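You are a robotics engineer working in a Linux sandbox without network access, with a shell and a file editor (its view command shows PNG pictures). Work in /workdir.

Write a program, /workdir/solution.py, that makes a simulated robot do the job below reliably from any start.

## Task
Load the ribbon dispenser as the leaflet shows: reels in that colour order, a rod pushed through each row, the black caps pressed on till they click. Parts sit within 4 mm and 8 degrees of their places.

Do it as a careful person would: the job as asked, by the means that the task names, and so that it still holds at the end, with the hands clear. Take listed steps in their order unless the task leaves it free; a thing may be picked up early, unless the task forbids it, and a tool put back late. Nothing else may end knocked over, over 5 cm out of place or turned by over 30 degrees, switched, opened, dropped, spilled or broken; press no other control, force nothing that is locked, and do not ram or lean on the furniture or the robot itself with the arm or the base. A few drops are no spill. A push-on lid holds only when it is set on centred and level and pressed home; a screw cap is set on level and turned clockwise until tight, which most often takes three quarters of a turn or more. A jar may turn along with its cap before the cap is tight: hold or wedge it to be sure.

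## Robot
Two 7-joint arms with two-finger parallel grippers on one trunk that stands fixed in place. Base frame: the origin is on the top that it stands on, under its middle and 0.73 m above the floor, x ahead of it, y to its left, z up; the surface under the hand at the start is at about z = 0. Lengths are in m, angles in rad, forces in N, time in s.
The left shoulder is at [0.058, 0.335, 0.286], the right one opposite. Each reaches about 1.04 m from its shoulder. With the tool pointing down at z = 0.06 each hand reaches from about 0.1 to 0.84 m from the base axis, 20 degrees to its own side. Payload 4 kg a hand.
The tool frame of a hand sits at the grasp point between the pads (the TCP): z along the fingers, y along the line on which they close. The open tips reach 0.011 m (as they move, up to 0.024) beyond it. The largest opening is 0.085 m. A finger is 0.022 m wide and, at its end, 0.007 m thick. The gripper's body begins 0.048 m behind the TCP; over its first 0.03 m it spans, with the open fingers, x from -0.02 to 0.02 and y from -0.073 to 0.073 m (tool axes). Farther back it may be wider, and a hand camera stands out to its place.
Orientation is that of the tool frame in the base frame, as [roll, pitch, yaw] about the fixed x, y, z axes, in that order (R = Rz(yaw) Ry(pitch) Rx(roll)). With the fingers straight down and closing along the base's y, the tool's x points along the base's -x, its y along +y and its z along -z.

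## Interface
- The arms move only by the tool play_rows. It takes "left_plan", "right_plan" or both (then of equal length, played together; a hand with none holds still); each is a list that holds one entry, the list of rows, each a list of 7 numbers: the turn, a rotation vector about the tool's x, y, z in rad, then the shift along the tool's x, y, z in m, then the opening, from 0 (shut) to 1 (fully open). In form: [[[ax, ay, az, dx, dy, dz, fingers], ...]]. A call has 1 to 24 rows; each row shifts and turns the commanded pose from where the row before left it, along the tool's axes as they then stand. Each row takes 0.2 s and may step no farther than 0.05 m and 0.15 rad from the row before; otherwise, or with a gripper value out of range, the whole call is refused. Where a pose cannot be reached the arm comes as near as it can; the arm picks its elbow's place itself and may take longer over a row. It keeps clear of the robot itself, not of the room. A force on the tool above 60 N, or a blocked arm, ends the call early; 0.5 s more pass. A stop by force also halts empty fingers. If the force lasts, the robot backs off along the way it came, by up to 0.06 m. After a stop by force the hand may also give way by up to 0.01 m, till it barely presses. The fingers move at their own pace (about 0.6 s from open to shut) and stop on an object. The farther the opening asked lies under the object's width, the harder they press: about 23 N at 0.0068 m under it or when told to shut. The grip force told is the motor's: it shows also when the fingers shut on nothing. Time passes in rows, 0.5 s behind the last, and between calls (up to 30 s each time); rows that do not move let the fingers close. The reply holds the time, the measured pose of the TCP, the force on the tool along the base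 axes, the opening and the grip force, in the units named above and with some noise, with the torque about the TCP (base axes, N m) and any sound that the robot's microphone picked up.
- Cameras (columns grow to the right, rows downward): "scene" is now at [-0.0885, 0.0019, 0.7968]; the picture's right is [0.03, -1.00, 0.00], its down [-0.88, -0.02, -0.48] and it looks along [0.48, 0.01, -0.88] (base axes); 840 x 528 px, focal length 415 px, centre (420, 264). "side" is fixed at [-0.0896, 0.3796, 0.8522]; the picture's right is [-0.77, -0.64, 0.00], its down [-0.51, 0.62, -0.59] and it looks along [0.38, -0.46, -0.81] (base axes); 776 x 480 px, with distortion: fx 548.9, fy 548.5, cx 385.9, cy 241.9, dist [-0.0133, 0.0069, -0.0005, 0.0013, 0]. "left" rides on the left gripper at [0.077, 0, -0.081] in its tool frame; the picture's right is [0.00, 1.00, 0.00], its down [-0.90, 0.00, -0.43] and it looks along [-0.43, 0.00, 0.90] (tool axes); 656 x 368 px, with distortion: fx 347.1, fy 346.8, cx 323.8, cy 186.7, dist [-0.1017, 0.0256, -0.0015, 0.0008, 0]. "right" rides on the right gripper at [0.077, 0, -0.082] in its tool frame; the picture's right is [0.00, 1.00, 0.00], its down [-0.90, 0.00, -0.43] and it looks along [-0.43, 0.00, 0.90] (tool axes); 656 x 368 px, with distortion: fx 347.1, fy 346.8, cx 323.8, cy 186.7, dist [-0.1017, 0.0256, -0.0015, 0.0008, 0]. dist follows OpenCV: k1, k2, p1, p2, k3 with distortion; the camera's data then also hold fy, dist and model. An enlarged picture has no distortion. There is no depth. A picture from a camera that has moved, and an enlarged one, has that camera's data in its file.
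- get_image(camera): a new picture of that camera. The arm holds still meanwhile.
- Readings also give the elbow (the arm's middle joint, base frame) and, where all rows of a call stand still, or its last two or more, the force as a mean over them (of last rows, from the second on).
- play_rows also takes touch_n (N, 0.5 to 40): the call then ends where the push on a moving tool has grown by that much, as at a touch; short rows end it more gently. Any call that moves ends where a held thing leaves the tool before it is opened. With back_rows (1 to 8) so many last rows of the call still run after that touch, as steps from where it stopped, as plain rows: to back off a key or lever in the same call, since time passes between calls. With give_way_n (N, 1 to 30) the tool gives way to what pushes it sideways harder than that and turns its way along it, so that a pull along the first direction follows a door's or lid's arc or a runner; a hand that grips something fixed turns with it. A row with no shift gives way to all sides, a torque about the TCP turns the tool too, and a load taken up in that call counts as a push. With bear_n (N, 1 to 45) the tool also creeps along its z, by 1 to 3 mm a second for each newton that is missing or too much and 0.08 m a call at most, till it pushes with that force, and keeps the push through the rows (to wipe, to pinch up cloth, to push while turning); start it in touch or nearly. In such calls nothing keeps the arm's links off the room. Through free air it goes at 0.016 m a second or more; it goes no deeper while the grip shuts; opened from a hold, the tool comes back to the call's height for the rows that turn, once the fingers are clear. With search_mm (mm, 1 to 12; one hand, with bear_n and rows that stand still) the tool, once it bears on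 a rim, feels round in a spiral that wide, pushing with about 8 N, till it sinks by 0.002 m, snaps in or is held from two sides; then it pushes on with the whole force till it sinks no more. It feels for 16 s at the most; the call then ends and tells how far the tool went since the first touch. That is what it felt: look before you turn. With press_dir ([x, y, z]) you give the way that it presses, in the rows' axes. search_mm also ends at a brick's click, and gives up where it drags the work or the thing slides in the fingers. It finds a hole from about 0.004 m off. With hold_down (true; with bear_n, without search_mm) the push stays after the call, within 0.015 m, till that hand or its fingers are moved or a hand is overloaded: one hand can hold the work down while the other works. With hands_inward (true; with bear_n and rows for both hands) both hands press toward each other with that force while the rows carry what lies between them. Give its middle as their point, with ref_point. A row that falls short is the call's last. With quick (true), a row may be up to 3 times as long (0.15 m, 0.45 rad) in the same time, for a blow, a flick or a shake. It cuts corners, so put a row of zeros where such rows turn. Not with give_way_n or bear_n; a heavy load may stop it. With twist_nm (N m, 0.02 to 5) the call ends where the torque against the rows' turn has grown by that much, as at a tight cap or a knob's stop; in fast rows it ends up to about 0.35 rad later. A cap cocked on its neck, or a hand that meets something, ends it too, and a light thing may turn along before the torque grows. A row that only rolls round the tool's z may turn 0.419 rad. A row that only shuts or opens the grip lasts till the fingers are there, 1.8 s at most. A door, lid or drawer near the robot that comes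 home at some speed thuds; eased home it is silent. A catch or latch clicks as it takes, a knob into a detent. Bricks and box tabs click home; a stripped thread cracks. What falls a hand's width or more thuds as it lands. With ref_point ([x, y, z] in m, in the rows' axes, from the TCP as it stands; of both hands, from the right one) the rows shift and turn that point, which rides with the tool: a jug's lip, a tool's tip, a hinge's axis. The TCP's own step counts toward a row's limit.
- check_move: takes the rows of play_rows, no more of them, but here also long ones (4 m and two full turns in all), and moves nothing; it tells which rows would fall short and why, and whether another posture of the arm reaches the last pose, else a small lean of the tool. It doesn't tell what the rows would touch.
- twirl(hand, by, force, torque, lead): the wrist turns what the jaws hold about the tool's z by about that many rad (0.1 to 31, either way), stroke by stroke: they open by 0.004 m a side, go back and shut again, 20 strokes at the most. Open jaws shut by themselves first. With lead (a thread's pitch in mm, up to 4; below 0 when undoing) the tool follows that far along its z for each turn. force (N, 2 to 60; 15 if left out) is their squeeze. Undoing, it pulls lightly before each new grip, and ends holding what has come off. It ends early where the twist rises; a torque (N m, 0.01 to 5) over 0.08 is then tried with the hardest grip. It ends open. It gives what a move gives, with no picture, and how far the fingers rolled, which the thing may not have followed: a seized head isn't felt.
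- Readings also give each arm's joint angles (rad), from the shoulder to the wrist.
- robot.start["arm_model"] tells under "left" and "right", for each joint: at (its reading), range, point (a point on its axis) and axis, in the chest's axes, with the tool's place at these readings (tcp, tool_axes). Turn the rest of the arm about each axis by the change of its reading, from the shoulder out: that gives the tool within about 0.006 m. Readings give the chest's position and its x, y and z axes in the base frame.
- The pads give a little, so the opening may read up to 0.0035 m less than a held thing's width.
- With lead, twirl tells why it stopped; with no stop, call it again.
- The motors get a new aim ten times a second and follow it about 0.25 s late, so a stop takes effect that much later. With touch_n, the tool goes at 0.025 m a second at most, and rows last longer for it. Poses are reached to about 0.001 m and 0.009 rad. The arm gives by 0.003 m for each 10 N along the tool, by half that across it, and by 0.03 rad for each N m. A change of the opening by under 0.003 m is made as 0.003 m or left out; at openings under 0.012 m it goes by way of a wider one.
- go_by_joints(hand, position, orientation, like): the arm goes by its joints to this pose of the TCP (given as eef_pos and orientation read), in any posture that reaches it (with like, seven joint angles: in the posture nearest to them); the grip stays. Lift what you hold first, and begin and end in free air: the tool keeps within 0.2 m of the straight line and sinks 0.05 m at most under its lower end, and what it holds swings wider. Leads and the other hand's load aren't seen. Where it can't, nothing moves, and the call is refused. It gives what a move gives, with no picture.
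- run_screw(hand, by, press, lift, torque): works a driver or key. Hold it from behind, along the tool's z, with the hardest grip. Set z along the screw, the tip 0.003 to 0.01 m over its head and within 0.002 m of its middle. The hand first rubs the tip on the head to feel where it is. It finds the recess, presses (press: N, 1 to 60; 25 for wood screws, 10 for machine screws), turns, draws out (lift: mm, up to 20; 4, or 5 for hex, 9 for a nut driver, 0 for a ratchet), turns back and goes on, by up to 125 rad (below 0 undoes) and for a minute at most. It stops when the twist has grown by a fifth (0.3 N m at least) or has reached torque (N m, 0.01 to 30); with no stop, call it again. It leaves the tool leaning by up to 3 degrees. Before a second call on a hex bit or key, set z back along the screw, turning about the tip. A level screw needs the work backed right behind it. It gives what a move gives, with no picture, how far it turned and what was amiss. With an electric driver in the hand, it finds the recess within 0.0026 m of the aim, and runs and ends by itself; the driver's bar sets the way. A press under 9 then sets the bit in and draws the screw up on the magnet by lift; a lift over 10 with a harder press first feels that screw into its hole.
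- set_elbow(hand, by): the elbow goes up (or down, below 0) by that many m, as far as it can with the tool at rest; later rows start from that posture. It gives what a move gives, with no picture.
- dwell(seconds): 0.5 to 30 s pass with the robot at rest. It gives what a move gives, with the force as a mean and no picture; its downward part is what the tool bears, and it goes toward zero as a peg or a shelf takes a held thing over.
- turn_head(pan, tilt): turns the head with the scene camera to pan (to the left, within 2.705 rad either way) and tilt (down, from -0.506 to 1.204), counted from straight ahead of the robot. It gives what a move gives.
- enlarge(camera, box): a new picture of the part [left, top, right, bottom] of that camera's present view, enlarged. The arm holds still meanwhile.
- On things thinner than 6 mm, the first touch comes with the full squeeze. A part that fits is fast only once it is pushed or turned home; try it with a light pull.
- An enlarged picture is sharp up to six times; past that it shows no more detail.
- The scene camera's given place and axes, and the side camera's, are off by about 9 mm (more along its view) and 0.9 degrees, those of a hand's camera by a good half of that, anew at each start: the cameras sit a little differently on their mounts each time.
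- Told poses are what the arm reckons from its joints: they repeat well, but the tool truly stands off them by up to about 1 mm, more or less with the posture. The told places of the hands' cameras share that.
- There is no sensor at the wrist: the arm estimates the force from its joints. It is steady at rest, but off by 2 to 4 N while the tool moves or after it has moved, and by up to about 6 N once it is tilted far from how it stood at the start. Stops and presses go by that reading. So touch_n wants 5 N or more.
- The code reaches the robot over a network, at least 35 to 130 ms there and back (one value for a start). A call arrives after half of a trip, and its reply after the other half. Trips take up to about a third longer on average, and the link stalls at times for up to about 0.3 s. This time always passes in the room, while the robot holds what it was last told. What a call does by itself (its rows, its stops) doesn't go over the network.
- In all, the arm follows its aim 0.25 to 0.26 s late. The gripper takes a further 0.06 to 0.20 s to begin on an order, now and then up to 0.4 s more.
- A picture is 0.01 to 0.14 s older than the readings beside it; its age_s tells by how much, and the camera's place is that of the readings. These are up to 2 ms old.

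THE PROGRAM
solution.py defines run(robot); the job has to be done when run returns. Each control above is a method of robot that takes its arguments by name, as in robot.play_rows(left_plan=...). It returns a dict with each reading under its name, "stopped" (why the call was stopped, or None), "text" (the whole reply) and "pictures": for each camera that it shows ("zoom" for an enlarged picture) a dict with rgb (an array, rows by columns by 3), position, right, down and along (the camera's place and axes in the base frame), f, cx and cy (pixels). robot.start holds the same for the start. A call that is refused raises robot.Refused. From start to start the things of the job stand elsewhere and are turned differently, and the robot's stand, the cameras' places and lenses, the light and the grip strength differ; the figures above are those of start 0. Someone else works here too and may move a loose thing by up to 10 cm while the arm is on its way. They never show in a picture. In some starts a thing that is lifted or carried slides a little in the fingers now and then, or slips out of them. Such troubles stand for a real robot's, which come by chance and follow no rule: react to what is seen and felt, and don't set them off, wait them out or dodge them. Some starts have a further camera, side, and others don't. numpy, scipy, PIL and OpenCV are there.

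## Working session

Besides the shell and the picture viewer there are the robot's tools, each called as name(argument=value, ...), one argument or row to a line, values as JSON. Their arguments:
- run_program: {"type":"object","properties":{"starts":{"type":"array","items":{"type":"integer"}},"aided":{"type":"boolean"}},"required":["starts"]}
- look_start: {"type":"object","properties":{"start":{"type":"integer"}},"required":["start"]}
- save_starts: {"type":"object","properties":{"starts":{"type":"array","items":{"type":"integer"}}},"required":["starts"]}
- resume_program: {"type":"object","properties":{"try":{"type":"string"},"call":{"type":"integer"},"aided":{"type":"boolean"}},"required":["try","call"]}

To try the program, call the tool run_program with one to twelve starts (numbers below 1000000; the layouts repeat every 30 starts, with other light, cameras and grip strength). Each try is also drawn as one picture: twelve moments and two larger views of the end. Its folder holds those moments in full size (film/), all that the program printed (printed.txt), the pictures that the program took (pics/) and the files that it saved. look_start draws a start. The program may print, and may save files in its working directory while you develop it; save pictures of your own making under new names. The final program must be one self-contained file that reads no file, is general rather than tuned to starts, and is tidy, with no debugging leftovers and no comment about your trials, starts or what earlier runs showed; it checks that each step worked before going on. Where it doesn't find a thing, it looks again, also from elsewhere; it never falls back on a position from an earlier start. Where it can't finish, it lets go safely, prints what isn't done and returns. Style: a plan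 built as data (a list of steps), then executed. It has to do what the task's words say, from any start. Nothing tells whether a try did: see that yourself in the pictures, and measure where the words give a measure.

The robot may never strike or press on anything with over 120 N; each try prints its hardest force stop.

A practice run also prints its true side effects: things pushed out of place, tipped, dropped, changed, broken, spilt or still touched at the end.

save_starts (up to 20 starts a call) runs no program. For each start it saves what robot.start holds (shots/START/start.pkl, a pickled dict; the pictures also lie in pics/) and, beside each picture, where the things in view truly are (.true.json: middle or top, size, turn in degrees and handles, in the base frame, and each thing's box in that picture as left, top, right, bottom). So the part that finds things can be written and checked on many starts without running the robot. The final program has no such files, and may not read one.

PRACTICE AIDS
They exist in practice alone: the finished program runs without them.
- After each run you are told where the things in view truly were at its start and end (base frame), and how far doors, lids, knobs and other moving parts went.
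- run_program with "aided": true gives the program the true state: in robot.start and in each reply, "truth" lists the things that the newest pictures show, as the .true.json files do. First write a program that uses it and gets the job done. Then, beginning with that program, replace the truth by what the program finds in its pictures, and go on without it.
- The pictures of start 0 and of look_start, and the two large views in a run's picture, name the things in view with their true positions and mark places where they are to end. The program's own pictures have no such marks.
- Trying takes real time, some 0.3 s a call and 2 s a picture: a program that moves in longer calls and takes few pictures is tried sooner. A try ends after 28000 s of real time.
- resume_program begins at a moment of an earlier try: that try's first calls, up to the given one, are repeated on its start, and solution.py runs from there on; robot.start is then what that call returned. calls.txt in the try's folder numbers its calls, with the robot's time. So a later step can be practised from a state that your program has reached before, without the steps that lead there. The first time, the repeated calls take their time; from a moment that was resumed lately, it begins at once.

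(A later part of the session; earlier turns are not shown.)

run_program(
  starts=[101102,101135,111001,111034,111067,111100,111133,111166,111199,111232,111265,111298],
)

```text
start 101102: the program ran to its end; ended at 616 s after 351 calls; force stops 0; side effects: none; picture: runs/075_start101102/film.png
truly, at the start (base frame, m): green ribbon reel middle [0.242, 0.296, 0.036], turned 0.0 degrees; teal ribbon reel middle [0.337, 0.14, 0.036], turned 0.0 degrees; blue ribbon reel middle [0.242, 0.192, 0.036], turned 0.0 degrees; purple ribbon reel middle [0.337, 0.244, 0.036], turned 0.0 degrees; wooden rod middle [0.203, -0.238, 0.027], turned -157.0 degrees; pink ribbon reel middle [0.242, 0.244, 0.036], turned 0.0 degrees; red ribbon reel middle [0.337, 0.296, 0.036], turned 0.0 degrees; orange ribbon reel middle [0.242, 0.14, 0.036], turned 0.0 degrees; yellow ribbon reel middle [0.337, 0.192, 0.036], turned 0.0 degrees; wooden rod middle [0.161, -0.238, 0.027], turned -157.0 degrees; black end cap middle [0.172, 0.104, 0.022], turned 0.0 degrees; black end cap middle [0.172, 0.159, 0.022], turned 0.0 degrees; ribbon leaflet middle [0.558, 0.0, 0.133], turned -89.0 degrees; ribbon dispenser middle [0.285, -0.02, 0.036], turned -90.0 degrees; ribbon work board middle [0.275, -0.02, 0.013], turned -90.0 degrees
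truly, at the end (base frame, m): green ribbon reel middle [0.244, 0.028, 0.042], turned -180.0 degrees; teal ribbon reel middle [0.245, -0.003, 0.042], turned 0.0 degrees; blue ribbon reel middle [0.245, -0.035, 0.042], turned 180.0 degrees; purple ribbon reel middle [0.246, -0.067, 0.042], turned 0.0 degrees; wooden rod middle [0.325, -0.025, 0.041], turned -180.0 degrees; pink ribbon reel middle [0.325, 0.029, 0.042], turned -180.0 degrees; red ribbon reel middle [0.326, -0.003, 0.042], turned 0.0 degrees; orange ribbon reel middle [0.326, -0.035, 0.042], turned 0.0 degrees; yellow ribbon reel middle [0.326, -0.067, 0.042], turned 0.0 degrees; wooden rod middle [0.245, -0.025, 0.041], turned -180.0 degrees; black end cap middle [0.245, 0.064, 0.041], turned 1.0 degrees; black end cap middle [0.325, 0.064, 0.041], turned 0.0 degrees
Done: the dispenser is loaded.

start 101135: the program ran to its end; ended at 670 s after 394 calls; force stops 0; side effects: none; picture: runs/075_start101135/film.png
truly, at the start (base frame, m): green ribbon reel middle [0.292, 0.346, 0.036], turned 0.0 degrees; teal ribbon reel middle [0.387, 0.19, 0.036], turned 0.0 degrees; blue ribbon reel middle [0.292, 0.242, 0.036], turned 0.0 degrees; purple ribbon reel middle [0.387, 0.294, 0.036], turned 0.0 degrees; wooden rod middle [0.253, -0.188, 0.027], turned -157.0 degrees; pink ribbon reel middle [0.292, 0.294, 0.036], turned 0.0 degrees; red ribbon reel middle [0.387, 0.346, 0.036], turned 0.0 degrees; orange ribbon reel middle [0.292, 0.19, 0.036], turned 0.0 degrees; yellow ribbon reel middle [0.387, 0.242, 0.036], turned 0.0 degrees; wooden rod middle [0.211, -0.188, 0.027], turned -157.0 degrees; black end cap middle [0.222, 0.154, 0.022], turned 0.0 degrees; black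 end cap middle [0.222, 0.209, 0.022], turned 0.0 degrees; ribbon dispenser middle [0.335, 0.03, 0.036], turned -90.0 degrees; ribbon work board middle [0.325, 0.03, 0.013], turned -90.0 degrees; ribbon leaflet middle [0.601, 0.055, 0.133], turned -89.0 degrees
truly, at the end (base frame, m): green ribbon reel middle [0.295, 0.078, 0.042], turned 0.0 degrees; teal ribbon reel middle [0.294, 0.046, 0.042], turned 0.0 degrees; blue ribbon reel middle [0.295, 0.014, 0.042], turned 0.0 degrees; purple ribbon reel middle [0.294, -0.017, 0.042], turned 0.0 degrees; wooden rod middle [0.374, 0.025, 0.041], turned -180.0 degrees; pink ribbon reel middle [0.375, 0.079, 0.042], turned 0.0 degrees; red ribbon reel middle [0.374, 0.046, 0.042], turned 0.0 degrees; orange ribbon reel middle [0.374, 0.015, 0.042], turned 0.0 degrees; yellow ribbon reel middle [0.374, -0.017, 0.042], turned 0.0 degrees; wooden rod middle [0.294, 0.025, 0.041], turned 180.0 degrees; black end cap middle [0.294, 0.114, 0.041], turned 0.0 degrees; black end cap middle [0.374, 0.113, 0.041], turned 180.0 degrees
orange reel of the far row: the orange reel slipped out of the fingers
orange reel of the far row: the orange reel needs a better grip
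Done: the dispenser is loaded.

start 111001: the program ran to its end; ended at 582 s after 348 calls; force stops 0; side effects: none; picture: runs/075_start111001/film.png
truly, at the start (base frame, m): green ribbon reel middle [0.292, 0.346, 0.036], turned 0.0 degrees; teal ribbon reel middle [0.387, 0.19, 0.036], turned 0.0 degrees; blue ribbon reel middle [0.292, 0.242, 0.036], turned 0.0 degrees; purple ribbon reel middle [0.387, 0.294, 0.036], turned 0.0 degrees; wooden rod middle [0.253, -0.188, 0.027], turned -157.0 degrees; pink ribbon reel middle [0.292, 0.294, 0.036], turned 0.0 degrees; red ribbon reel middle [0.387, 0.346, 0.036], turned 0.0 degrees; orange ribbon reel middle [0.292, 0.19, 0.036], turned 0.0 degrees; yellow ribbon reel middle [0.387, 0.242, 0.036], turned 0.0 degrees; wooden rod middle [0.211, -0.188, 0.027], turned -157.0 degrees; black end cap middle [0.222, 0.154, 0.022], turned 0.0 degrees; black end cap middle [0.222, 0.209, 0.022], turned 0.0 degrees; ribbon dispenser middle [0.335, 0.03, 0.036], turned -90.0 degrees; ribbon work board middle [0.325, 0.03, 0.013], turned -90.0 degrees; ribbon leaflet middle [0.599, -0.017, 0.133], turned -86.0 degrees
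truly, at the end (base frame, m): green ribbon reel middle [0.295, 0.078, 0.042], turned 0.0 degrees; teal ribbon reel middle [0.295, 0.046, 0.042], turned 0.0 degrees; blue ribbon reel middle [0.295, 0.014, 0.042], turned 0.0 degrees; purple ribbon reel middle [0.295, -0.018, 0.042], turned 0.0 degrees; wooden rod middle [0.375, 0.025, 0.041], turned -180.0 degrees; pink ribbon reel middle [0.375, 0.078, 0.042], turned 0.0 degrees; red ribbon reel middle [0.375, 0.046, 0.042], turned 0.0 degrees; orange ribbon reel middle [0.374, 0.014, 0.042], turned 0.0 degrees; yellow ribbon reel middle [0.375, -0.018, 0.042], turned 0.0 degrees; wooden rod middle [0.295, 0.024, 0.041], turned -180.0 degrees; black end cap middle [0.374, 0.113, 0.041], turned 0.0 degrees; black end cap middle [0.294, 0.113, 0.041], turned 0.0 degrees
Done: the dispenser is loaded.

start 111034: the program ran to its end; ended at 603 s after 353 calls; force stops 0; side effects: none; picture: runs/075_start111034/film.png
truly, at the start (base frame, m): green ribbon reel middle [0.242, 0.296, 0.036], turned 0.0 degrees; teal ribbon reel middle [0.337, 0.14, 0.036], turned 0.0 degrees; blue ribbon reel middle [0.242, 0.192, 0.036], turned 0.0 degrees; purple ribbon reel middle [0.337, 0.244, 0.036], turned 0.0 degrees; wooden rod middle [0.203, -0.238, 0.027], turned -157.0 degrees; pink ribbon reel middle [0.242, 0.244, 0.036], turned 0.0 degrees; red ribbon reel middle [0.337, 0.296, 0.036], turned 0.0 degrees; orange ribbon reel middle [0.242, 0.14, 0.036], turned 0.0 degrees; yellow ribbon reel middle [0.337, 0.192, 0.036], turned 0.0 degrees; wooden rod middle [0.161, -0.238, 0.027], turned -157.0 degrees; black end cap middle [0.172, 0.104, 0.022], turned 0.0 degrees; black end cap middle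 [0.172, 0.159, 0.022], turned 0.0 degrees; ribbon leaflet middle [0.554, 0.026, 0.133], turned -87.0 degrees; ribbon dispenser middle [0.285, -0.02, 0.036], turned -90.0 degrees; ribbon work board middle [0.275, -0.02, 0.013], turned -90.0 degrees
truly, at the end (base frame, m): green ribbon reel middle [0.244, 0.029, 0.042], turned 180.0 degrees; teal ribbon reel middle [0.245, -0.003, 0.042], turned 0.0 degrees; blue ribbon reel middle [0.244, -0.035, 0.042], turned 180.0 degrees; purple ribbon reel middle [0.245, -0.068, 0.042], turned 0.0 degrees; wooden rod middle [0.325, -0.025, 0.041], turned -180.0 degrees; pink ribbon reel middle [0.324, 0.029, 0.042], turned 180.0 degrees; red ribbon reel middle [0.325, -0.003, 0.042], turned 0.0 degrees; orange ribbon reel middle [0.325, -0.035, 0.042], turned 0.0 degrees; yellow ribbon reel middle [0.325, -0.067, 0.042], turned 0.0 degrees; wooden rod middle [0.245, -0.025, 0.041], turned -180.0 degrees; black end cap middle [0.245, 0.064, 0.041], turned 0.0 degrees; black end cap middle [0.325, 0.064, 0.041], turned 0.0 degrees
Done: the dispenser is loaded.

start 111067: the program ran to its end; ended at 586 s after 352 calls; force stops 0; side effects: none; picture: runs/075_start111067/film.png
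truly, at the start (base frame, m): green ribbon reel middle [0.292, 0.346, 0.036], turned 0.0 degrees; teal ribbon reel middle [0.387, 0.19, 0.036], turned 0.0 degrees; blue ribbon reel middle [0.292, 0.242, 0.036], turned 0.0 degrees; purple ribbon reel middle [0.387, 0.294, 0.036], turned 0.0 degrees; wooden rod middle [0.253, -0.188, 0.027], turned -157.0 degrees; pink ribbon reel middle [0.292, 0.294, 0.036], turned 0.0 degrees; red ribbon reel middle [0.387, 0.346, 0.036], turned 0.0 degrees; orange ribbon reel middle [0.292, 0.19, 0.036], turned 0.0 degrees; yellow ribbon reel middle [0.387, 0.242, 0.036], turned 0.0 degrees; wooden rod middle [0.211, -0.188, 0.027], turned -157.0 degrees; black end cap middle [0.222, 0.154, 0.022], turned 0.0 degrees; black end cap middle [0.222, 0.209, 0.022], turned 0.0 degrees; ribbon dispenser middle [0.335, 0.03, 0.036], turned -90.0 degrees; ribbon work board middle [0.325, 0.03, 0.013], turned -90.0 degrees; ribbon leaflet middle [0.611, -0.013, 0.133], turned -91.0 degrees
truly, at the end (base frame, m): green ribbon reel middle [0.294, 0.079, 0.042], turned -180.0 degrees; teal ribbon reel middle [0.296, 0.047, 0.042], turned 0.0 degrees; blue ribbon reel middle [0.296, 0.015, 0.042], turned 0.0 degrees; purple ribbon reel middle [0.296, -0.017, 0.042], turned 0.0 degrees; wooden rod middle [0.375, 0.025, 0.041], turned -180.0 degrees; pink ribbon reel middle [0.376, 0.079, 0.042], turned 0.0 degrees; red ribbon reel middle [0.376, 0.047, 0.042], turned 0.0 degrees; orange ribbon reel middle [0.376, 0.014, 0.042], turned 0.0 degrees; yellow ribbon reel middle [0.375, -0.017, 0.042], turned -180.0 degrees; wooden rod middle [0.295, 0.025, 0.041], turned -180.0 degrees; black end cap middle [0.375, 0.114, 0.041], turned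 0.0 degrees; black end cap middle [0.295, 0.113, 0.041], turned 0.0 degrees
Done: the dispenser is loaded.

start 111100: the program ran to its end; ended at 594 s after 351 calls; force stops 0; side effects: none; picture: runs/075_start111100/film.png
truly, at the start (base frame, m): green ribbon reel middle [0.292, 0.196, 0.036], turned 0.0 degrees; teal ribbon reel middle [0.387, 0.04, 0.036], turned 0.0 degrees; blue ribbon reel middle [0.292, 0.092, 0.036], turned 0.0 degrees; purple ribbon reel middle [0.387, 0.144, 0.036], turned 0.0 degrees; wooden rod middle [0.253, -0.337, 0.027], turned -157.0 degrees; pink ribbon reel middle [0.292, 0.144, 0.036], turned 0.0 degrees; red ribbon reel middle [0.387, 0.196, 0.036], turned 0.0 degrees; orange ribbon reel middle [0.292, 0.04, 0.036], turned 0.0 degrees; yellow ribbon reel middle [0.387, 0.092, 0.036], turned 0.0 degrees; wooden rod middle [0.211, -0.338, 0.027], turned -157.0 degrees; black end cap middle [0.222, 0.004, 0.022], turned 0.0 degrees; black end cap middle [0.222, 0.059, 0.022], turned 0.0 degrees; ribbon leaflet middle [0.598, -0.057, 0.133], turned -85.0 degrees; ribbon dispenser middle [0.335, -0.12, 0.036], turned -90.0 degrees; ribbon work board middle [0.325, -0.12, 0.013], turned -90.0 degrees
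truly, at the end (base frame, m): green ribbon reel middle [0.295, -0.071, 0.042], turned 0.0 degrees; teal ribbon reel middle [0.294, -0.104, 0.042], turned 0.0 degrees; blue ribbon reel middle [0.294, -0.135, 0.042], turned 0.0 degrees; purple ribbon reel middle [0.294, -0.167, 0.042], turned 0.0 degrees; wooden rod middle [0.375, -0.125, 0.041], turned -180.0 degrees; pink ribbon reel middle [0.376, -0.071, 0.042], turned 0.0 degrees; red ribbon reel middle [0.375, -0.104, 0.042], turned 0.0 degrees; orange ribbon reel middle [0.375, -0.135, 0.042], turned 0.0 degrees; yellow ribbon reel middle [0.376, -0.167, 0.042], turned 0.0 degrees; wooden rod middle [0.295, -0.125, 0.041], turned -180.0 degrees; black end cap middle [0.295, -0.036, 0.041], turned 0.0 degrees; black end cap middle [0.375, -0.036, 0.041], turned 0.0 degrees; ribbon dispenser middle [0.335, -0.119, 0.036], turned -90.0 degrees
Done: the dispenser is loaded.

start 111133: the program ran to its end; ended at 602 s after 351 calls; force stops 0; side effects: none; picture: runs/075_start111133/film.png
truly, at the start (base frame, m): green ribbon reel middle [0.292, 0.246, 0.036], turned 0.0 degrees; teal ribbon reel middle [0.387, 0.09, 0.036], turned 0.0 degrees; blue ribbon reel middle [0.292, 0.142, 0.036], turned 0.0 degrees; purple ribbon reel middle [0.387, 0.194, 0.036], turned 0.0 degrees; wooden rod middle [0.253, -0.287, 0.027], turned -157.0 degrees; pink ribbon reel middle [0.292, 0.194, 0.036], turned 0.0 degrees; red ribbon reel middle [0.387, 0.246, 0.036], turned 0.0 degrees; orange ribbon reel middle [0.292, 0.09, 0.036], turned 0.0 degrees; yellow ribbon reel middle [0.387, 0.142, 0.036], turned 0.0 degrees; wooden rod middle [0.211, -0.288, 0.027], turned -157.0 degrees;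 black end cap middle [0.222, 0.054, 0.022], turned 0.0 degrees; black end cap middle [0.222, 0.109, 0.022], turned 0.0 degrees; ribbon leaflet middle [0.591, -0.066, 0.133], turned -94.0 degrees; ribbon dispenser middle [0.335, -0.07, 0.036], turned -90.0 degrees; ribbon work board middle [0.325, -0.07, 0.013], turned -90.0 degrees
truly, at the end (base frame, m): green ribbon reel middle [0.296, -0.021, 0.042], turned 0.0 degrees; teal ribbon reel middle [0.296, -0.053, 0.042], turned 0.0 degrees; blue ribbon reel middle [0.296, -0.085, 0.042], turned 0.0 degrees; purple ribbon reel middle [0.296, -0.117, 0.042], turned 0.0 degrees; wooden rod middle [0.375, -0.075, 0.041], turned -180.0 degrees; pink ribbon reel middle [0.376, -0.021, 0.042], turned 0.0 degrees; red ribbon reel middle [0.376, -0.054, 0.042], turned 0.0 degrees; orange ribbon reel middle [0.375, -0.085, 0.042], turned 0.0 degrees; yellow ribbon reel middle [0.376, -0.117, 0.042], turned 0.0 degrees; wooden rod middle [0.295, -0.075, 0.041], turned -180.0 degrees; black end cap middle [0.295, 0.014, 0.041], turned 0.0 degrees; black end cap middle [0.375, 0.014, 0.041], turned 0.0 degrees
Done: the dispenser is loaded.

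start 111166: the program ran to its end; ended at 604 s after 350 calls; force stops 0; side effects: none; picture: runs/075_start111166/film.png
truly, at the start (base frame, m): green ribbon reel middle [0.242, 0.296, 0.036], turned 0.0 degrees; teal ribbon reel middle [0.337, 0.14, 0.036], turned 0.0 degrees; blue ribbon reel middle [0.242, 0.192, 0.036], turned 0.0 degrees; purple ribbon reel middle [0.337, 0.244, 0.036], turned 0.0 degrees; wooden rod middle [0.203, -0.238, 0.027], turned -157.0 degrees; pink ribbon reel middle [0.242, 0.244, 0.036], turned 0.0 degrees; red ribbon reel middle [0.337, 0.296, 0.036], turned 0.0 degrees; orange ribbon reel middle [0.242, 0.14, 0.036], turned 0.0 degrees; yellow ribbon reel middle [0.337, 0.192, 0.036], turned 0.0 degrees; wooden rod middle [0.161, -0.238, 0.027], turned -157.0 degrees; black end cap middle [0.172, 0.104, 0.022], turned 0.0 degrees; black end cap middle [0.172, 0.159, 0.022], turned 0.0 degrees; ribbon leaflet middle [0.551, -0.022, 0.133], turned -91.0 degrees; ribbon dispenser middle [0.285, -0.02, 0.036], turned -90.0 degrees; ribbon work board middle [0.275, -0.02, 0.013], turned -90.0 degrees
truly, at the end (base frame, m): green ribbon reel middle [0.244, 0.029, 0.042], turned 180.0 degrees; teal ribbon reel middle [0.245, -0.003, 0.042], turned 0.0 degrees; blue ribbon reel middle [0.244, -0.035, 0.042], turned -180.0 degrees; purple ribbon reel middle [0.246, -0.067, 0.042], turned 0.0 degrees; wooden rod middle [0.325, -0.025, 0.041], turned -180.0 degrees; pink ribbon reel middle [0.324, 0.029, 0.042], turned 180.0 degrees; red ribbon reel middle [0.326, -0.004, 0.042], turned 0.0 degrees; orange ribbon reel middle [0.326, -0.035, 0.042], turned 0.0 degrees; yellow ribbon reel middle [0.326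, -0.067, 0.042], turned 0.0 degrees; wooden rod middle [0.245, -0.025, 0.041], turned -180.0 degrees; black end cap middle [0.245, 0.064, 0.041], turned 0.0 degrees; black end cap middle [0.325, 0.064, 0.041], turned 0.0 degrees
Done: the dispenser is loaded.

start 111199: the program ran to its end; ended at 702 s after 410 calls; force stops 0; side effects: none; picture: runs/075_start111199/film.png
truly, at the start (base frame, m): green ribbon reel middle [0.242, 0.246, 0.036], turned 0.0 degrees; teal ribbon reel middle [0.337, 0.09, 0.036], turned 0.0 degrees; blue ribbon reel middle [0.242, 0.142, 0.036], turned 0.0 degrees; purple ribbon reel middle [0.337, 0.194, 0.036], turned 0.0 degrees; wooden rod middle [0.203, -0.288, 0.027], turned -157.0 degrees; pink ribbon reel middle [0.242, 0.194, 0.036], turned 0.0 degrees; red ribbon reel middle [0.337, 0.246, 0.036], turned 0.0 degrees; orange ribbon reel middle [0.242, 0.09, 0.036], turned 0.0 degrees; yellow ribbon reel middle [0.337, 0.142, 0.036], turned 0.0 degrees; wooden rod middle [0.161, -0.288, 0.027], turned -157.0 degrees; black end cap middle [0.172, 0.054, 0.022], turned 0.0 degrees; black end cap middle [0.172, 0.109, 0.022], turned 0.0 degrees; ribbon leaflet middle [0.542, -0.147, 0.133], turned -90.0 degrees; ribbon dispenser middle [0.285, -0.07, 0.036], turned -90.0 degrees; ribbon work board middle [0.275, -0.07, 0.013], turned -90.0 degrees
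truly, at the end (base frame, m): green ribbon reel middle [0.243, -0.021, 0.042], turned -180.0 degrees; teal ribbon reel middle [0.244, -0.054, 0.042], turned 0.0 degrees; blue ribbon reel middle [0.244, -0.086, 0.042], turned 0.0 degrees; purple ribbon reel middle [0.244, -0.117, 0.042], turned 0.0 degrees; wooden rod middle [0.325, -0.075, 0.041], turned -180.0 degrees; pink ribbon reel middle [0.325, -0.021, 0.042], turned 0.0 degrees; red ribbon reel middle [0.324, -0.053, 0.042], turned 0.0 degrees; orange ribbon reel middle [0.324, -0.085, 0.042], turned 0.0 degrees; yellow ribbon reel middle [0.324, -0.117, 0.042], turned 0.0 degrees; wooden rod middle [0.245, -0.075, 0.041], turned -180.0 degrees; black end cap middle [0.244, 0.014, 0.041], turned 0.0 degrees; black end cap middle [0.325, 0.014, 0.041], turned 0.0 degrees; ribbon leaflet middle [0.542, -0.147, 0.133], turned -90.0 degrees
orange reel of the far row: the orange reel needs a better grip
teal reel of the near row: the teal reel needs a better grip
Done: the dispenser is loaded.

start 111232: the program ran to its end; ended at 628 s after 348 calls; force stops 0; side effects: none; picture: runs/075_start111232/film.png
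truly, at the start (base frame, m): green ribbon reel middle [0.242, 0.296, 0.036], turned 0.0 degrees; teal ribbon reel middle [0.337, 0.14, 0.036], turned 0.0 degrees; blue ribbon reel middle [0.242, 0.192, 0.036], turned 0.0 degrees; purple ribbon reel middle [0.337, 0.244, 0.036], turned 0.0 degrees; wooden rod middle [0.203, -0.238, 0.027], turned -157.0 degrees; pink ribbon reel middle [0.242, 0.244, 0.036], turned 0.0 degrees; red ribbon reel middle [0.337, 0.296, 0.036], turned 0.0 degrees; orange ribbon reel middle [0.242, 0.14, 0.036], turned 0.0 degrees; yellow ribbon reel middle [0.337, 0.192, 0.036], turned 0.0 degrees; wooden rod middle [0.161, -0.238, 0.027], turned -157.0 degrees; black end cap middle [0.172, 0.104, 0.022], turned 0.0 degrees; black end cap middle [0.172, 0.159, 0.022], turned 0.0 degrees; ribbon leaflet middle [0.527, -0.081, 0.133], turned -89.0 degrees; ribbon dispenser middle [0.285, -0.02, 0.036], turned -90.0 degrees; ribbon work board middle [0.275, -0.02, 0.013], turned -90.0 degrees
truly, at the end (base frame, m): green ribbon reel middle [0.244, 0.029, 0.042], turned -180.0 degrees; teal ribbon reel middle [0.245, -0.003, 0.042], turned 0.0 degrees; blue ribbon reel middle [0.245, -0.035, 0.042], turned 0.0 degrees; purple ribbon reel middle [0.244, -0.067, 0.042], turned 0.0 degrees; wooden rod middle [0.325, -0.025, 0.041], turned -180.0 degrees; pink ribbon reel middle [0.324, 0.029, 0.042], turned -180.0 degrees; red ribbon reel middle [0.324, -0.003, 0.042], turned 0.0 degrees; orange ribbon reel middle [0.324, -0.036, 0.042], turned 0.0 degrees; yellow ribbon reel middle [0.325, -0.067, 0.042], turned 0.0 degrees; wooden rod middle [0.245, -0.025, 0.041], turned -180.0 degrees; black end cap middle [0.324, 0.064, 0.041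], turned 0.0 degrees; black end cap middle [0.244, 0.064, 0.041], turned 0.0 degrees
Done: the dispenser is loaded.

start 111265: the program ran to its end; ended at 643 s after 387 calls; force stops 0; side effects: none; picture: runs/075_start111265/film.png
truly, at the start (base frame, m): green ribbon reel middle [0.242, 0.246, 0.036], turned 0.0 degrees; teal ribbon reel middle [0.337, 0.09, 0.036], turned 0.0 degrees; blue ribbon reel middle [0.242, 0.142, 0.036], turned 0.0 degrees; purple ribbon reel middle [0.337, 0.194, 0.036], turned 0.0 degrees; wooden rod middle [0.203, -0.288, 0.027], turned -157.0 degrees; pink ribbon reel middle [0.242, 0.194, 0.036], turned 0.0 degrees; red ribbon reel middle [0.337, 0.246, 0.036], turned 0.0 degrees; orange ribbon reel middle [0.242, 0.09, 0.036], turned 0.0 degrees; yellow ribbon reel middle [0.337, 0.142, 0.036], turned 0.0 degrees; wooden rod middle [0.161, -0.288, 0.027], turned -157.0 degrees; black end cap middle [0.172, 0.054, 0.022], turned 0.0 degrees; black end cap middle [0.172, 0.109, 0.022], turned 0.0 degrees; ribbon leaflet middle [0.538, -0.145, 0.133], turned -86.0 degrees; ribbon dispenser middle [0.285, -0.07, 0.036], turned -90.0 degrees; ribbon work board middle [0.275, -0.07, 0.013], turned -90.0 degrees
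truly, at the end (base frame, m): green ribbon reel middle [0.245, -0.021, 0.042], turned -180.0 degrees; teal ribbon reel middle [0.245, -0.053, 0.042], turned 0.0 degrees; blue ribbon reel middle [0.245, -0.085, 0.042], turned 0.0 degrees; purple ribbon reel middle [0.245, -0.117, 0.042], turned 0.0 degrees; wooden rod middle [0.325, -0.075, 0.041], turned -180.0 degrees; pink ribbon reel middle [0.326, -0.021, 0.042], turned 0.0 degrees; red ribbon reel middle [0.326, -0.053, 0.042], turned 0.0 degrees; orange ribbon reel middle [0.326, -0.085, 0.042], turned 0.0 degrees; yellow ribbon reel middle [0.326, -0.117, 0.042], turned 0.0 degrees; wooden rod middle [0.245, -0.075, 0.041], turned -180.0 degrees; black end cap middle [0.245, 0.014, 0.041], turned 0.0 degrees; black end cap middle [0.325, 0.013, 0.041], turned 0.0 degrees; ribbon leaflet middle [0.538, -0.145, 0.133], turned -86.0 degrees
wood rod of the near row: the wood rod needs a better grip
Done: the dispenser is loaded.

start 111298: the program ran to its end; ended at 583 s after 349 calls; force stops 0; side effects: none; picture: runs/075_start111298/film.png
truly, at the start (base frame, m): green ribbon reel middle [0.292, 0.246, 0.036], turned 0.0 degrees; teal ribbon reel middle [0.387, 0.09, 0.036], turned 0.0 degrees; blue ribbon reel middle [0.292, 0.142, 0.036], turned 0.0 degrees; purple ribbon reel middle [0.387, 0.194, 0.036], turned 0.0 degrees; wooden rod middle [0.253, -0.287, 0.027], turned -157.0 degrees; pink ribbon reel middle [0.292, 0.194, 0.036], turned 0.0 degrees; red ribbon reel middle [0.387, 0.246, 0.036], turned 0.0 degrees; orange ribbon reel middle [0.292, 0.09, 0.036], turned 0.0 degrees; yellow ribbon reel middle [0.387, 0.142, 0.036], turned 0.0 degrees; wooden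 rod middle [0.211, -0.288, 0.027], turned -157.0 degrees; black end cap middle [0.222, 0.054, 0.022], turned 0.0 degrees; black end cap middle [0.222, 0.109, 0.022], turned 0.0 degrees; ribbon dispenser middle [0.335, -0.07, 0.036], turned -90.0 degrees; ribbon work board middle [0.325, -0.07, 0.013], turned -90.0 degrees; ribbon leaflet middle [0.59, -0.024, 0.133], turned -93.0 degrees
truly, at the end (base frame, m): green ribbon reel middle [0.296, -0.021, 0.042], turned 0.0 degrees; teal ribbon reel middle [0.296, -0.053, 0.042], turned 0.0 degrees; blue ribbon reel middle [0.296, -0.085, 0.042], turned 0.0 degrees; purple ribbon reel middle [0.296, -0.117, 0.042], turned 0.0 degrees; wooden rod middle [0.375, -0.075, 0.041], turned -180.0 degrees; pink ribbon reel middle [0.376, -0.022, 0.042], turned 0.0 degrees; red ribbon reel middle [0.376, -0.053, 0.042], turned 0.0 degrees; orange ribbon reel middle [0.376, -0.085, 0.042], turned 0.0 degrees; yellow ribbon reel middle [0.376, -0.117, 0.042], turned 0.0 degrees; wooden rod middle [0.295, -0.075, 0.041], turned -180.0 degrees; black end cap middle [0.375, 0.014, 0.041], turned 0.0 degrees; black end cap middle [0.295, 0.014, 0.041], turned 0.0 degrees
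Done: the dispenser is loaded.
```

run_program(
  starts=[121002,121035,121068,121101,121134,121167,121200,121233,121266,121299],
)

```text
start 121002: the program ran to its end; ended at 591 s after 351 calls; force stops 0; side effects: none; picture: runs/076_start121002/film.png
truly, at the start (base frame, m): green ribbon reel middle [0.242, 0.296, 0.036], turned 0.0 degrees; teal ribbon reel middle [0.337, 0.14, 0.036], turned 0.0 degrees; blue ribbon reel middle [0.242, 0.192, 0.036], turned 0.0 degrees; purple ribbon reel middle [0.337, 0.244, 0.036], turned 0.0 degrees; wooden rod middle [0.203, -0.238, 0.027], turned -157.0 degrees; pink ribbon reel middle [0.242, 0.244, 0.036], turned 0.0 degrees; red ribbon reel middle [0.337, 0.296, 0.036], turned 0.0 degrees; orange ribbon reel middle [0.242, 0.14, 0.036], turned 0.0 degrees; yellow ribbon reel middle [0.337, 0.192, 0.036], turned 0.0 degrees; wooden rod middle [0.161, -0.238, 0.027], turned -157.0 degrees; black end cap middle [0.172, 0.104, 0.022], turned 0.0 degrees; black end cap middle [0.172, 0.159, 0.022], turned 0.0 degrees; ribbon leaflet middle [0.526, -0.018, 0.133], turned -91.0 degrees; ribbon dispenser middle [0.285, -0.02, 0.036], turned -90.0 degrees; ribbon work board middle [0.275, -0.02, 0.013], turned -90.0 degrees
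truly, at the end (base frame, m): green ribbon reel middle [0.244, 0.029, 0.042], turned -179.0 degrees; teal ribbon reel middle [0.245, -0.003, 0.042], turned 0.0 degrees; blue ribbon reel middle [0.245, -0.035, 0.042], turned 0.0 degrees; purple ribbon reel middle [0.245, -0.067, 0.042], turned 0.0 degrees; wooden rod middle [0.324, -0.025, 0.041], turned -180.0 degrees; pink ribbon reel middle [0.324, 0.029, 0.042], turned -180.0 degrees; red ribbon reel middle [0.324, -0.003, 0.042], turned 0.0 degrees; orange ribbon reel middle [0.325, -0.035, 0.042], turned 0.0 degrees; yellow ribbon reel middle [0.324, -0.067, 0.042], turned 0.0 degrees; wooden rod middle [0.244, -0.025, 0.041], turned 180.0 degrees; black end cap middle [0.244, 0.064, 0.041], turned 0.0 degrees; black end cap middle [0.324, 0.064, 0.041], turned 0.0 degrees
Done: the dispenser is loaded.

start 121035: the program ran to its end; ended at 609 s after 352 calls; force stops 0; side effects: none; picture: runs/076_start121035/film.png
truly, at the start (base frame, m): green ribbon reel middle [0.292, 0.246, 0.036], turned 0.0 degrees; teal ribbon reel middle [0.387, 0.09, 0.036], turned 0.0 degrees; blue ribbon reel middle [0.292, 0.142, 0.036], turned 0.0 degrees; purple ribbon reel middle [0.387, 0.194, 0.036], turned 0.0 degrees; wooden rod middle [0.253, -0.287, 0.027], turned -157.0 degrees; pink ribbon reel middle [0.292, 0.194, 0.036], turned 0.0 degrees; red ribbon reel middle [0.387, 0.246, 0.036], turned 0.0 degrees; orange ribbon reel middle [0.292, 0.09, 0.036], turned 0.0 degrees; yellow ribbon reel middle [0.387, 0.142, 0.036], turned 0.0 degrees; wooden rod middle [0.211, -0.288, 0.027], turned -157.0 degrees; black end cap middle [0.222, 0.054, 0.022], turned 0.0 degrees; black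 end cap middle [0.222, 0.109, 0.022], turned 0.0 degrees; ribbon leaflet middle [0.597, -0.027, 0.133], turned -84.0 degrees; ribbon dispenser middle [0.335, -0.07, 0.036], turned -90.0 degrees; ribbon work board middle [0.325, -0.07, 0.013], turned -90.0 degrees
truly, at the end (base frame, m): green ribbon reel middle [0.296, -0.022, 0.042], turned 0.0 degrees; teal ribbon reel middle [0.296, -0.055, 0.042], turned 0.0 degrees; blue ribbon reel middle [0.296, -0.086, 0.042], turned 0.0 degrees; purple ribbon reel middle [0.296, -0.118, 0.042], turned 0.0 degrees; wooden rod middle [0.375, -0.075, 0.041], turned -180.0 degrees; pink ribbon reel middle [0.375, -0.022, 0.042], turned -180.0 degrees; red ribbon reel middle [0.376, -0.054, 0.042], turned 0.0 degrees; orange ribbon reel middle [0.377, -0.086, 0.042], turned 0.0 degrees; yellow ribbon reel middle [0.376, -0.118, 0.042], turned 1.0 degrees; wooden rod middle [0.295, -0.076, 0.041], turned -180.0 degrees; black end cap middle [0.375, 0.013, 0.041], turned 0.0 degrees; black end cap middle [0.295, 0.013, 0.041], turned 0.0 degrees
Done: the dispenser is loaded.

start 121068: the program ran to its end; ended at 629 s after 382 calls; force stops 0; side effects: none; picture: runs/076_start121068/film.png
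truly, at the start (base frame, m): green ribbon reel middle [0.292, 0.246, 0.036], turned 0.0 degrees; teal ribbon reel middle [0.387, 0.09, 0.036], turned 0.0 degrees; blue ribbon reel middle [0.292, 0.142, 0.036], turned 0.0 degrees; purple ribbon reel middle [0.387, 0.194, 0.036], turned 0.0 degrees; wooden rod middle [0.253, -0.287, 0.027], turned -157.0 degrees; pink ribbon reel middle [0.292, 0.194, 0.036], turned 0.0 degrees; red ribbon reel middle [0.387, 0.246, 0.036], turned 0.0 degrees; orange ribbon reel middle [0.292, 0.09, 0.036], turned 0.0 degrees; yellow ribbon reel middle [0.387, 0.142, 0.036], turned 0.0 degrees; wooden rod middle [0.211, -0.288, 0.027], turned -157.0 degrees; black end cap middle [0.222, 0.054, 0.022], turned 0.0 degrees; black end cap middle [0.222, 0.109, 0.022], turned 0.0 degrees; ribbon leaflet middle [0.586, -0.096, 0.133], turned -93.0 degrees; ribbon dispenser middle [0.335, -0.07, 0.036], turned -90.0 degrees; ribbon work board middle [0.325, -0.07, 0.013], turned -90.0 degrees
truly, at the end (base frame, m): green ribbon reel middle [0.296, -0.021, 0.042], turned 0.0 degrees; teal ribbon reel middle [0.296, -0.053, 0.042], turned 0.0 degrees; blue ribbon reel middle [0.296, -0.085, 0.042], turned 0.0 degrees; purple ribbon reel middle [0.296, -0.117, 0.042], turned 0.0 degrees; wooden rod middle [0.375, -0.075, 0.041], turned -180.0 degrees; pink ribbon reel middle [0.376, -0.021, 0.042], turned 0.0 degrees; red ribbon reel middle [0.375, -0.053, 0.042], turned 0.0 degrees; orange ribbon reel middle [0.376, -0.085, 0.042], turned 0.0 degrees; yellow ribbon reel middle [0.376, -0.117, 0.042], turned 0.0 degrees; wooden rod middle [0.295, -0.075, 0.041], turned -180.0 degrees; black end cap middle [0.375, 0.014, 0.041], turned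 0.0 degrees; black end cap middle [0.295, 0.014, 0.041], turned 0.0 degrees
black cap of the far row: the fingers did not shut on the black cap as they should
Done: the dispenser is loaded.

start 121101: the program ran to its end; ended at 602 s after 348 calls; force stops 0; side effects: none; picture: runs/076_start121101/film.png
truly, at the start (base frame, m): green ribbon reel middle [0.292, 0.346, 0.036], turned 0.0 degrees; teal ribbon reel middle [0.387, 0.19, 0.036], turned 0.0 degrees; blue ribbon reel middle [0.292, 0.242, 0.036], turned 0.0 degrees; purple ribbon reel middle [0.387, 0.294, 0.036], turned 0.0 degrees; wooden rod middle [0.253, -0.187, 0.027], turned -157.0 degrees; pink ribbon reel middle [0.292, 0.294, 0.036], turned 0.0 degrees; red ribbon reel middle [0.387, 0.346, 0.036], turned 0.0 degrees; orange ribbon reel middle [0.292, 0.19, 0.036], turned 0.0 degrees; yellow ribbon reel middle [0.387, 0.242, 0.036], turned 0.0 degrees; wooden rod middle [0.211, -0.188, 0.027], turned -157.0 degrees; black end cap middle [0.222, 0.154, 0.022], turned 0.0 degrees; black end cap middle [0.222, 0.209, 0.022], turned 0.0 degrees; ribbon dispenser middle [0.335, 0.03, 0.036], turned -90.0 degrees; ribbon work board middle [0.325, 0.03, 0.013], turned -90.0 degrees; ribbon leaflet middle [0.582, -0.038, 0.133], turned -91.0 degrees
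truly, at the end (base frame, m): green ribbon reel middle [0.294, 0.078, 0.042], turned -180.0 degrees; teal ribbon reel middle [0.295, 0.046, 0.042], turned 0.0 degrees; blue ribbon reel middle [0.295, 0.014, 0.042], turned 0.0 degrees; purple ribbon reel middle [0.295, -0.018, 0.042], turned 1.0 degrees; wooden rod middle [0.374, 0.024, 0.041], turned -180.0 degrees; pink ribbon reel middle [0.374, 0.078, 0.042], turned -180.0 degrees; red ribbon reel middle [0.375, 0.046, 0.042], turned 1.0 degrees; orange ribbon reel middle [0.376, 0.015, 0.042], turned 0.0 degrees; yellow ribbon reel middle [0.375, -0.018, 0.042], turned 0.0 degrees; wooden rod middle [0.295, 0.024, 0.041], turned -180.0 degrees; black end cap middle [0.374, 0.113, 0.041], turned 0.0 degrees; black end cap middle [0.294, 0.113, 0.041], turned 0.0 degrees
Done: the dispenser is loaded.

start 121134: the program ran to its end; ended at 568 s after 351 calls; force stops 0; side effects: none; picture: runs/076_start121134/film.png
truly, at the start (base frame, m): green ribbon reel middle [0.242, 0.296, 0.036], turned 0.0 degrees; teal ribbon reel middle [0.337, 0.14, 0.036], turned 0.0 degrees; blue ribbon reel middle [0.242, 0.192, 0.036], turned 0.0 degrees; purple ribbon reel middle [0.337, 0.244, 0.036], turned 0.0 degrees; wooden rod middle [0.203, -0.238, 0.027], turned -157.0 degrees; pink ribbon reel middle [0.242, 0.244, 0.036], turned 0.0 degrees; red ribbon reel middle [0.337, 0.296, 0.036], turned 0.0 degrees; orange ribbon reel middle [0.242, 0.14, 0.036], turned 0.0 degrees; yellow ribbon reel middle [0.337, 0.192, 0.036], turned 0.0 degrees; wooden rod middle [0.161, -0.238, 0.027], turned -157.0 degrees; black end cap middle [0.172, 0.104, 0.022], turned 0.0 degrees; black end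 cap middle [0.172, 0.159, 0.022], turned 0.0 degrees; ribbon leaflet middle [0.545, -0.075, 0.133], turned -92.0 degrees; ribbon dispenser middle [0.285, -0.02, 0.036], turned -90.0 degrees; ribbon work board middle [0.275, -0.02, 0.013], turned -90.0 degrees
truly, at the end (base frame, m): green ribbon reel middle [0.246, 0.029, 0.042], turned -180.0 degrees; teal ribbon reel middle [0.245, -0.003, 0.042], turned 0.0 degrees; blue ribbon reel middle [0.245, -0.035, 0.042], turned -180.0 degrees; purple ribbon reel middle [0.246, -0.067, 0.042], turned 0.0 degrees; wooden rod middle [0.325, -0.025, 0.041], turned -180.0 degrees; pink ribbon reel middle [0.325, 0.029, 0.042], turned -180.0 degrees; red ribbon reel middle [0.326, -0.003, 0.042], turned 0.0 degrees; orange ribbon reel middle [0.325, -0.035, 0.042], turned 0.0 degrees; yellow ribbon reel middle [0.326, -0.067, 0.042], turned 0.0 degrees; wooden rod middle [0.245, -0.025, 0.041], turned -180.0 degrees; black end cap middle [0.245, 0.064, 0.041], turned 0.0 degrees; black end cap middle [0.325, 0.064, 0.041], turned 0.0 degrees
Done: the dispenser is loaded.

start 121167: the program ran to its end; ended at 586 s after 352 calls; force stops 0; side effects: none; picture: runs/076_start121167/film.png
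truly, at the start (base frame, m): green ribbon reel middle [0.242, 0.246, 0.036], turned 0.0 degrees; teal ribbon reel middle [0.337, 0.09, 0.036], turned 0.0 degrees; blue ribbon reel middle [0.242, 0.142, 0.036], turned 0.0 degrees; purple ribbon reel middle [0.337, 0.194, 0.036], turned 0.0 degrees; wooden rod middle [0.203, -0.288, 0.027], turned -157.0 degrees; pink ribbon reel middle [0.242, 0.194, 0.036], turned 0.0 degrees; red ribbon reel middle [0.337, 0.246, 0.036], turned 0.0 degrees; orange ribbon reel middle [0.242, 0.09, 0.036], turned 0.0 degrees; yellow ribbon reel middle [0.337, 0.142, 0.036], turned 0.0 degrees; wooden rod middle [0.161, -0.288, 0.027], turned -157.0 degrees; black end cap middle [0.172, 0.054, 0.022], turned 0.0 degrees; black end cap middle [0.172, 0.109, 0.022], turned 0.0 degrees; ribbon leaflet middle [0.546, -0.057, 0.133], turned -93.0 degrees; ribbon dispenser middle [0.285, -0.07, 0.036], turned -90.0 degrees; ribbon work board middle [0.275, -0.07, 0.013], turned -90.0 degrees
truly, at the end (base frame, m): green ribbon reel middle [0.244, -0.021, 0.042], turned 180.0 degrees; teal ribbon reel middle [0.246, -0.054, 0.042], turned 0.0 degrees; blue ribbon reel middle [0.245, -0.085, 0.042], turned 0.0 degrees; purple ribbon reel middle [0.246, -0.118, 0.042], turned 0.0 degrees; wooden rod middle [0.325, -0.075, 0.041], turned -180.0 degrees; pink ribbon reel middle [0.324, -0.022, 0.042], turned -180.0 degrees; red ribbon reel middle [0.326, -0.053, 0.042], turned 0.0 degrees; orange ribbon reel middle [0.326, -0.085, 0.042], turned 0.0 degrees; yellow ribbon reel middle [0.326, -0.117, 0.042], turned 0.0 degrees; wooden rod middle [0.245, -0.075, 0.041], turned 180.0 degrees; black end cap middle [0.325, 0.014, 0.041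], turned 0.0 degrees; black end cap middle [0.245, 0.014, 0.041], turned 0.0 degrees
Done: the dispenser is loaded.

start 121200: the program ran to its end; ended at 574 s after 352 calls; force stops 0; side effects: none; picture: runs/076_start121200/film.png
truly, at the start (base frame, m): green ribbon reel middle [0.292, 0.246, 0.036], turned 0.0 degrees; teal ribbon reel middle [0.387, 0.09, 0.036], turned 0.0 degrees; blue ribbon reel middle [0.292, 0.142, 0.036], turned 0.0 degrees; purple ribbon reel middle [0.387, 0.194, 0.036], turned 0.0 degrees; wooden rod middle [0.253, -0.287, 0.027], turned -157.0 degrees; pink ribbon reel middle [0.292, 0.194, 0.036], turned 0.0 degrees; red ribbon reel middle [0.387, 0.246, 0.036], turned 0.0 degrees; orange ribbon reel middle [0.292, 0.09, 0.036], turned 0.0 degrees; yellow ribbon reel middle [0.387, 0.142, 0.036], turned 0.0 degrees; wooden rod middle [0.211, -0.288, 0.027], turned -157.0 degrees; black end cap middle [0.222, 0.054, 0.022], turned 0.0 degrees; black end cap middle [0.222, 0.109, 0.022], turned 0.0 degrees; ribbon leaflet middle [0.599, -0.146, 0.133], turned -90.0 degrees; ribbon dispenser middle [0.335, -0.07, 0.036], turned -90.0 degrees; ribbon work board middle [0.325, -0.07, 0.013], turned -90.0 degrees
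truly, at the end (base frame, m): green ribbon reel middle [0.296, -0.021, 0.042], turned 0.0 degrees; teal ribbon reel middle [0.295, -0.054, 0.042], turned 0.0 degrees; blue ribbon reel middle [0.295, -0.085, 0.042], turned 0.0 degrees; purple ribbon reel middle [0.296, -0.117, 0.042], turned 0.0 degrees; wooden rod middle [0.375, -0.075, 0.041], turned -180.0 degrees; pink ribbon reel middle [0.376, -0.021, 0.042], turned 0.0 degrees; red ribbon reel middle [0.376, -0.053, 0.042], turned 0.0 degrees; orange ribbon reel middle [0.376, -0.085, 0.042], turned 0.0 degrees; yellow ribbon reel middle [0.376, -0.117, 0.042], turned 0.0 degrees; wooden rod middle [0.295, -0.075, 0.041], turned -180.0 degrees; black end cap middle [0.375, 0.014, 0.041], turned 0.0 degrees; black end cap middle [0.295, 0.014, 0.041], turned 0.0 degrees; ribbon leaflet middle [0.599, -0.146, 0.133], turned -90.0 degrees
Done: the dispenser is loaded.

start 121233: the program ran to its end; ended at 592 s after 350 calls; force stops 0; side effects: none; picture: runs/076_start121233/film.png
truly, at the start (base frame, m): green ribbon reel middle [0.292, 0.396, 0.036], turned 0.0 degrees; teal ribbon reel middle [0.387, 0.24, 0.036], turned 0.0 degrees; blue ribbon reel middle [0.292, 0.292, 0.036], turned 0.0 degrees; purple ribbon reel middle [0.387, 0.344, 0.036], turned 0.0 degrees; wooden rod middle [0.253, -0.138, 0.027], turned -157.0 degrees; pink ribbon reel middle [0.292, 0.344, 0.036], turned 0.0 degrees; red ribbon reel middle [0.387, 0.396, 0.036], turned 0.0 degrees; orange ribbon reel middle [0.292, 0.24, 0.036], turned 0.0 degrees; yellow ribbon reel middle [0.387, 0.292, 0.036], turned 0.0 degrees; wooden rod middle [0.211, -0.138, 0.027], turned -157.0 degrees; black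 end cap middle [0.222, 0.204, 0.022], turned 0.0 degrees; black end cap middle [0.222, 0.259, 0.022], turned 0.0 degrees; ribbon dispenser middle [0.335, 0.08, 0.036], turned -90.0 degrees; ribbon work board middle [0.325, 0.08, 0.013], turned -90.0 degrees; ribbon leaflet middle [0.596, 0.028, 0.133], turned -93.0 degrees
truly, at the end (base frame, m): green ribbon reel middle [0.295, 0.129, 0.042], turned 0.0 degrees; teal ribbon reel middle [0.295, 0.096, 0.042], turned 0.0 degrees; blue ribbon reel middle [0.295, 0.065, 0.042], turned 1.0 degrees; purple ribbon reel middle [0.295, 0.033, 0.042], turned 0.0 degrees; wooden rod middle [0.374, 0.075, 0.041], turned 180.0 degrees; pink ribbon reel middle [0.375, 0.129, 0.042], turned 0.0 degrees; red ribbon reel middle [0.373, 0.096, 0.042], turned 0.0 degrees; orange ribbon reel middle [0.375, 0.065, 0.042], turned 0.0 degrees; yellow ribbon reel middle [0.375, 0.033, 0.042], turned 0.0 degrees; wooden rod middle [0.294, 0.075, 0.041], turned -180.0 degrees; black end cap middle [0.294, 0.164, 0.041], turned 0.0 degrees; black end cap middle [0.374, 0.164, 0.041], turned 180.0 degrees
Done: the dispenser is loaded.

start 121266: the program ran to its end; ended at 690 s after 394 calls; force stops 0; side effects: none; picture: runs/076_start121266/film.png
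truly, at the start (base frame, m): green ribbon reel middle [0.242, 0.196, 0.036], turned 0.0 degrees; teal ribbon reel middle [0.337, 0.04, 0.036], turned 0.0 degrees; blue ribbon reel middle [0.242, 0.092, 0.036], turned 0.0 degrees; purple ribbon reel middle [0.337, 0.144, 0.036], turned 0.0 degrees; wooden rod middle [0.203, -0.338, 0.027], turned -157.0 degrees; pink ribbon reel middle [0.242, 0.144, 0.036], turned 0.0 degrees; red ribbon reel middle [0.337, 0.196, 0.036], turned 0.0 degrees; orange ribbon reel middle [0.242, 0.04, 0.036], turned 0.0 degrees; yellow ribbon reel middle [0.337, 0.092, 0.036], turned 0.0 degrees; wooden rod middle [0.161, -0.338, 0.027], turned -157.0 degrees; black end cap middle [0.172, 0.004, 0.022], turned 0.0 degrees; black end cap middle [0.172, 0.059, 0.022], turned 0.0 degrees; ribbon leaflet middle [0.547, -0.096, 0.133], turned -85.0 degrees; ribbon dispenser middle [0.285, -0.12, 0.036], turned -90.0 degrees; ribbon work board middle [0.275, -0.12, 0.013], turned -90.0 degrees
truly, at the end (base frame, m): green ribbon reel middle [0.246, -0.071, 0.042], turned 0.0 degrees; teal ribbon reel middle [0.246, -0.103, 0.042], turned 0.0 degrees; blue ribbon reel middle [0.246, -0.135, 0.042], turned 0.0 degrees; purple ribbon reel middle [0.245, -0.167, 0.042], turned 0.0 degrees; wooden rod middle [0.325, -0.125, 0.041], turned -180.0 degrees; pink ribbon reel middle [0.326, -0.072, 0.042], turned 0.0 degrees; red ribbon reel middle [0.326, -0.103, 0.042], turned 0.0 degrees; orange ribbon reel middle [0.326, -0.135, 0.042], turned 0.0 degrees; yellow ribbon reel middle [0.325, -0.166, 0.042], turned 0.0 degrees; wooden rod middle [0.245, -0.125, 0.041], turned -180.0 degrees; black end cap middle [0.325, -0.036, 0.041],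 turned 0.0 degrees; black end cap middle [0.245, -0.036, 0.041], turned 0.0 degrees; ribbon dispenser middle [0.285, -0.119, 0.036], turned -90.0 degrees; ribbon leaflet middle [0.547, -0.096, 0.133], turned -85.0 degrees
Done: the dispenser is loaded.

start 121299: the program ran to its end; ended at 617 s after 351 calls; force stops 0; side effects: none; picture: runs/076_start121299/film.png
truly, at the start (base frame, m): green ribbon reel middle [0.292, 0.296, 0.036], turned 0.0 degrees; teal ribbon reel middle [0.387, 0.14, 0.036], turned 0.0 degrees; blue ribbon reel middle [0.292, 0.192, 0.036], turned 0.0 degrees; purple ribbon reel middle [0.387, 0.244, 0.036], turned 0.0 degrees; wooden rod middle [0.253, -0.237, 0.027], turned -157.0 degrees; pink ribbon reel middle [0.292, 0.244, 0.036], turned 0.0 degrees; red ribbon reel middle [0.387, 0.296, 0.036], turned 0.0 degrees; orange ribbon reel middle [0.292, 0.14, 0.036], turned 0.0 degrees; yellow ribbon reel middle [0.387, 0.192, 0.036], turned 0.0 degrees; wooden rod middle [0.211, -0.238, 0.027], turned -157.0 degrees; black end cap middle [0.222, 0.104, 0.022], turned 0.0 degrees; black end cap middle [0.222, 0.159, 0.022], turned 0.0 degrees; ribbon dispenser middle [0.335, -0.02, 0.036], turned -90.0 degrees; ribbon leaflet middle [0.584, -0.005, 0.133], turned -92.0 degrees; ribbon work board middle [0.325, -0.02, 0.013], turned -90.0 degrees
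truly, at the end (base frame, m): green ribbon reel middle [0.295, 0.028, 0.042], turned -180.0 degrees; teal ribbon reel middle [0.295, -0.004, 0.042], turned 0.0 degrees; blue ribbon reel middle [0.295, -0.036, 0.042], turned 0.0 degrees; purple ribbon reel middle [0.296, -0.067, 0.042], turned 0.0 degrees; wooden rod middle [0.375, -0.025, 0.041], turned -180.0 degrees; pink ribbon reel middle [0.375, 0.028, 0.042], turned 0.0 degrees; red ribbon reel middle [0.376, -0.004, 0.042], turned 1.0 degrees; orange ribbon reel middle [0.376, -0.036, 0.042], turned 0.0 degrees; yellow ribbon reel middle [0.376, -0.067, 0.042], turned 0.0 degrees; wooden rod middle [0.295, -0.025, 0.041], turned -180.0 degrees; black end cap middle [0.294, 0.063, 0.041], turned 0.0 degrees; black end cap middle [0.374, 0.064, 0.041], turned 0.0 degrees
Done: the dispenser is loaded.
```

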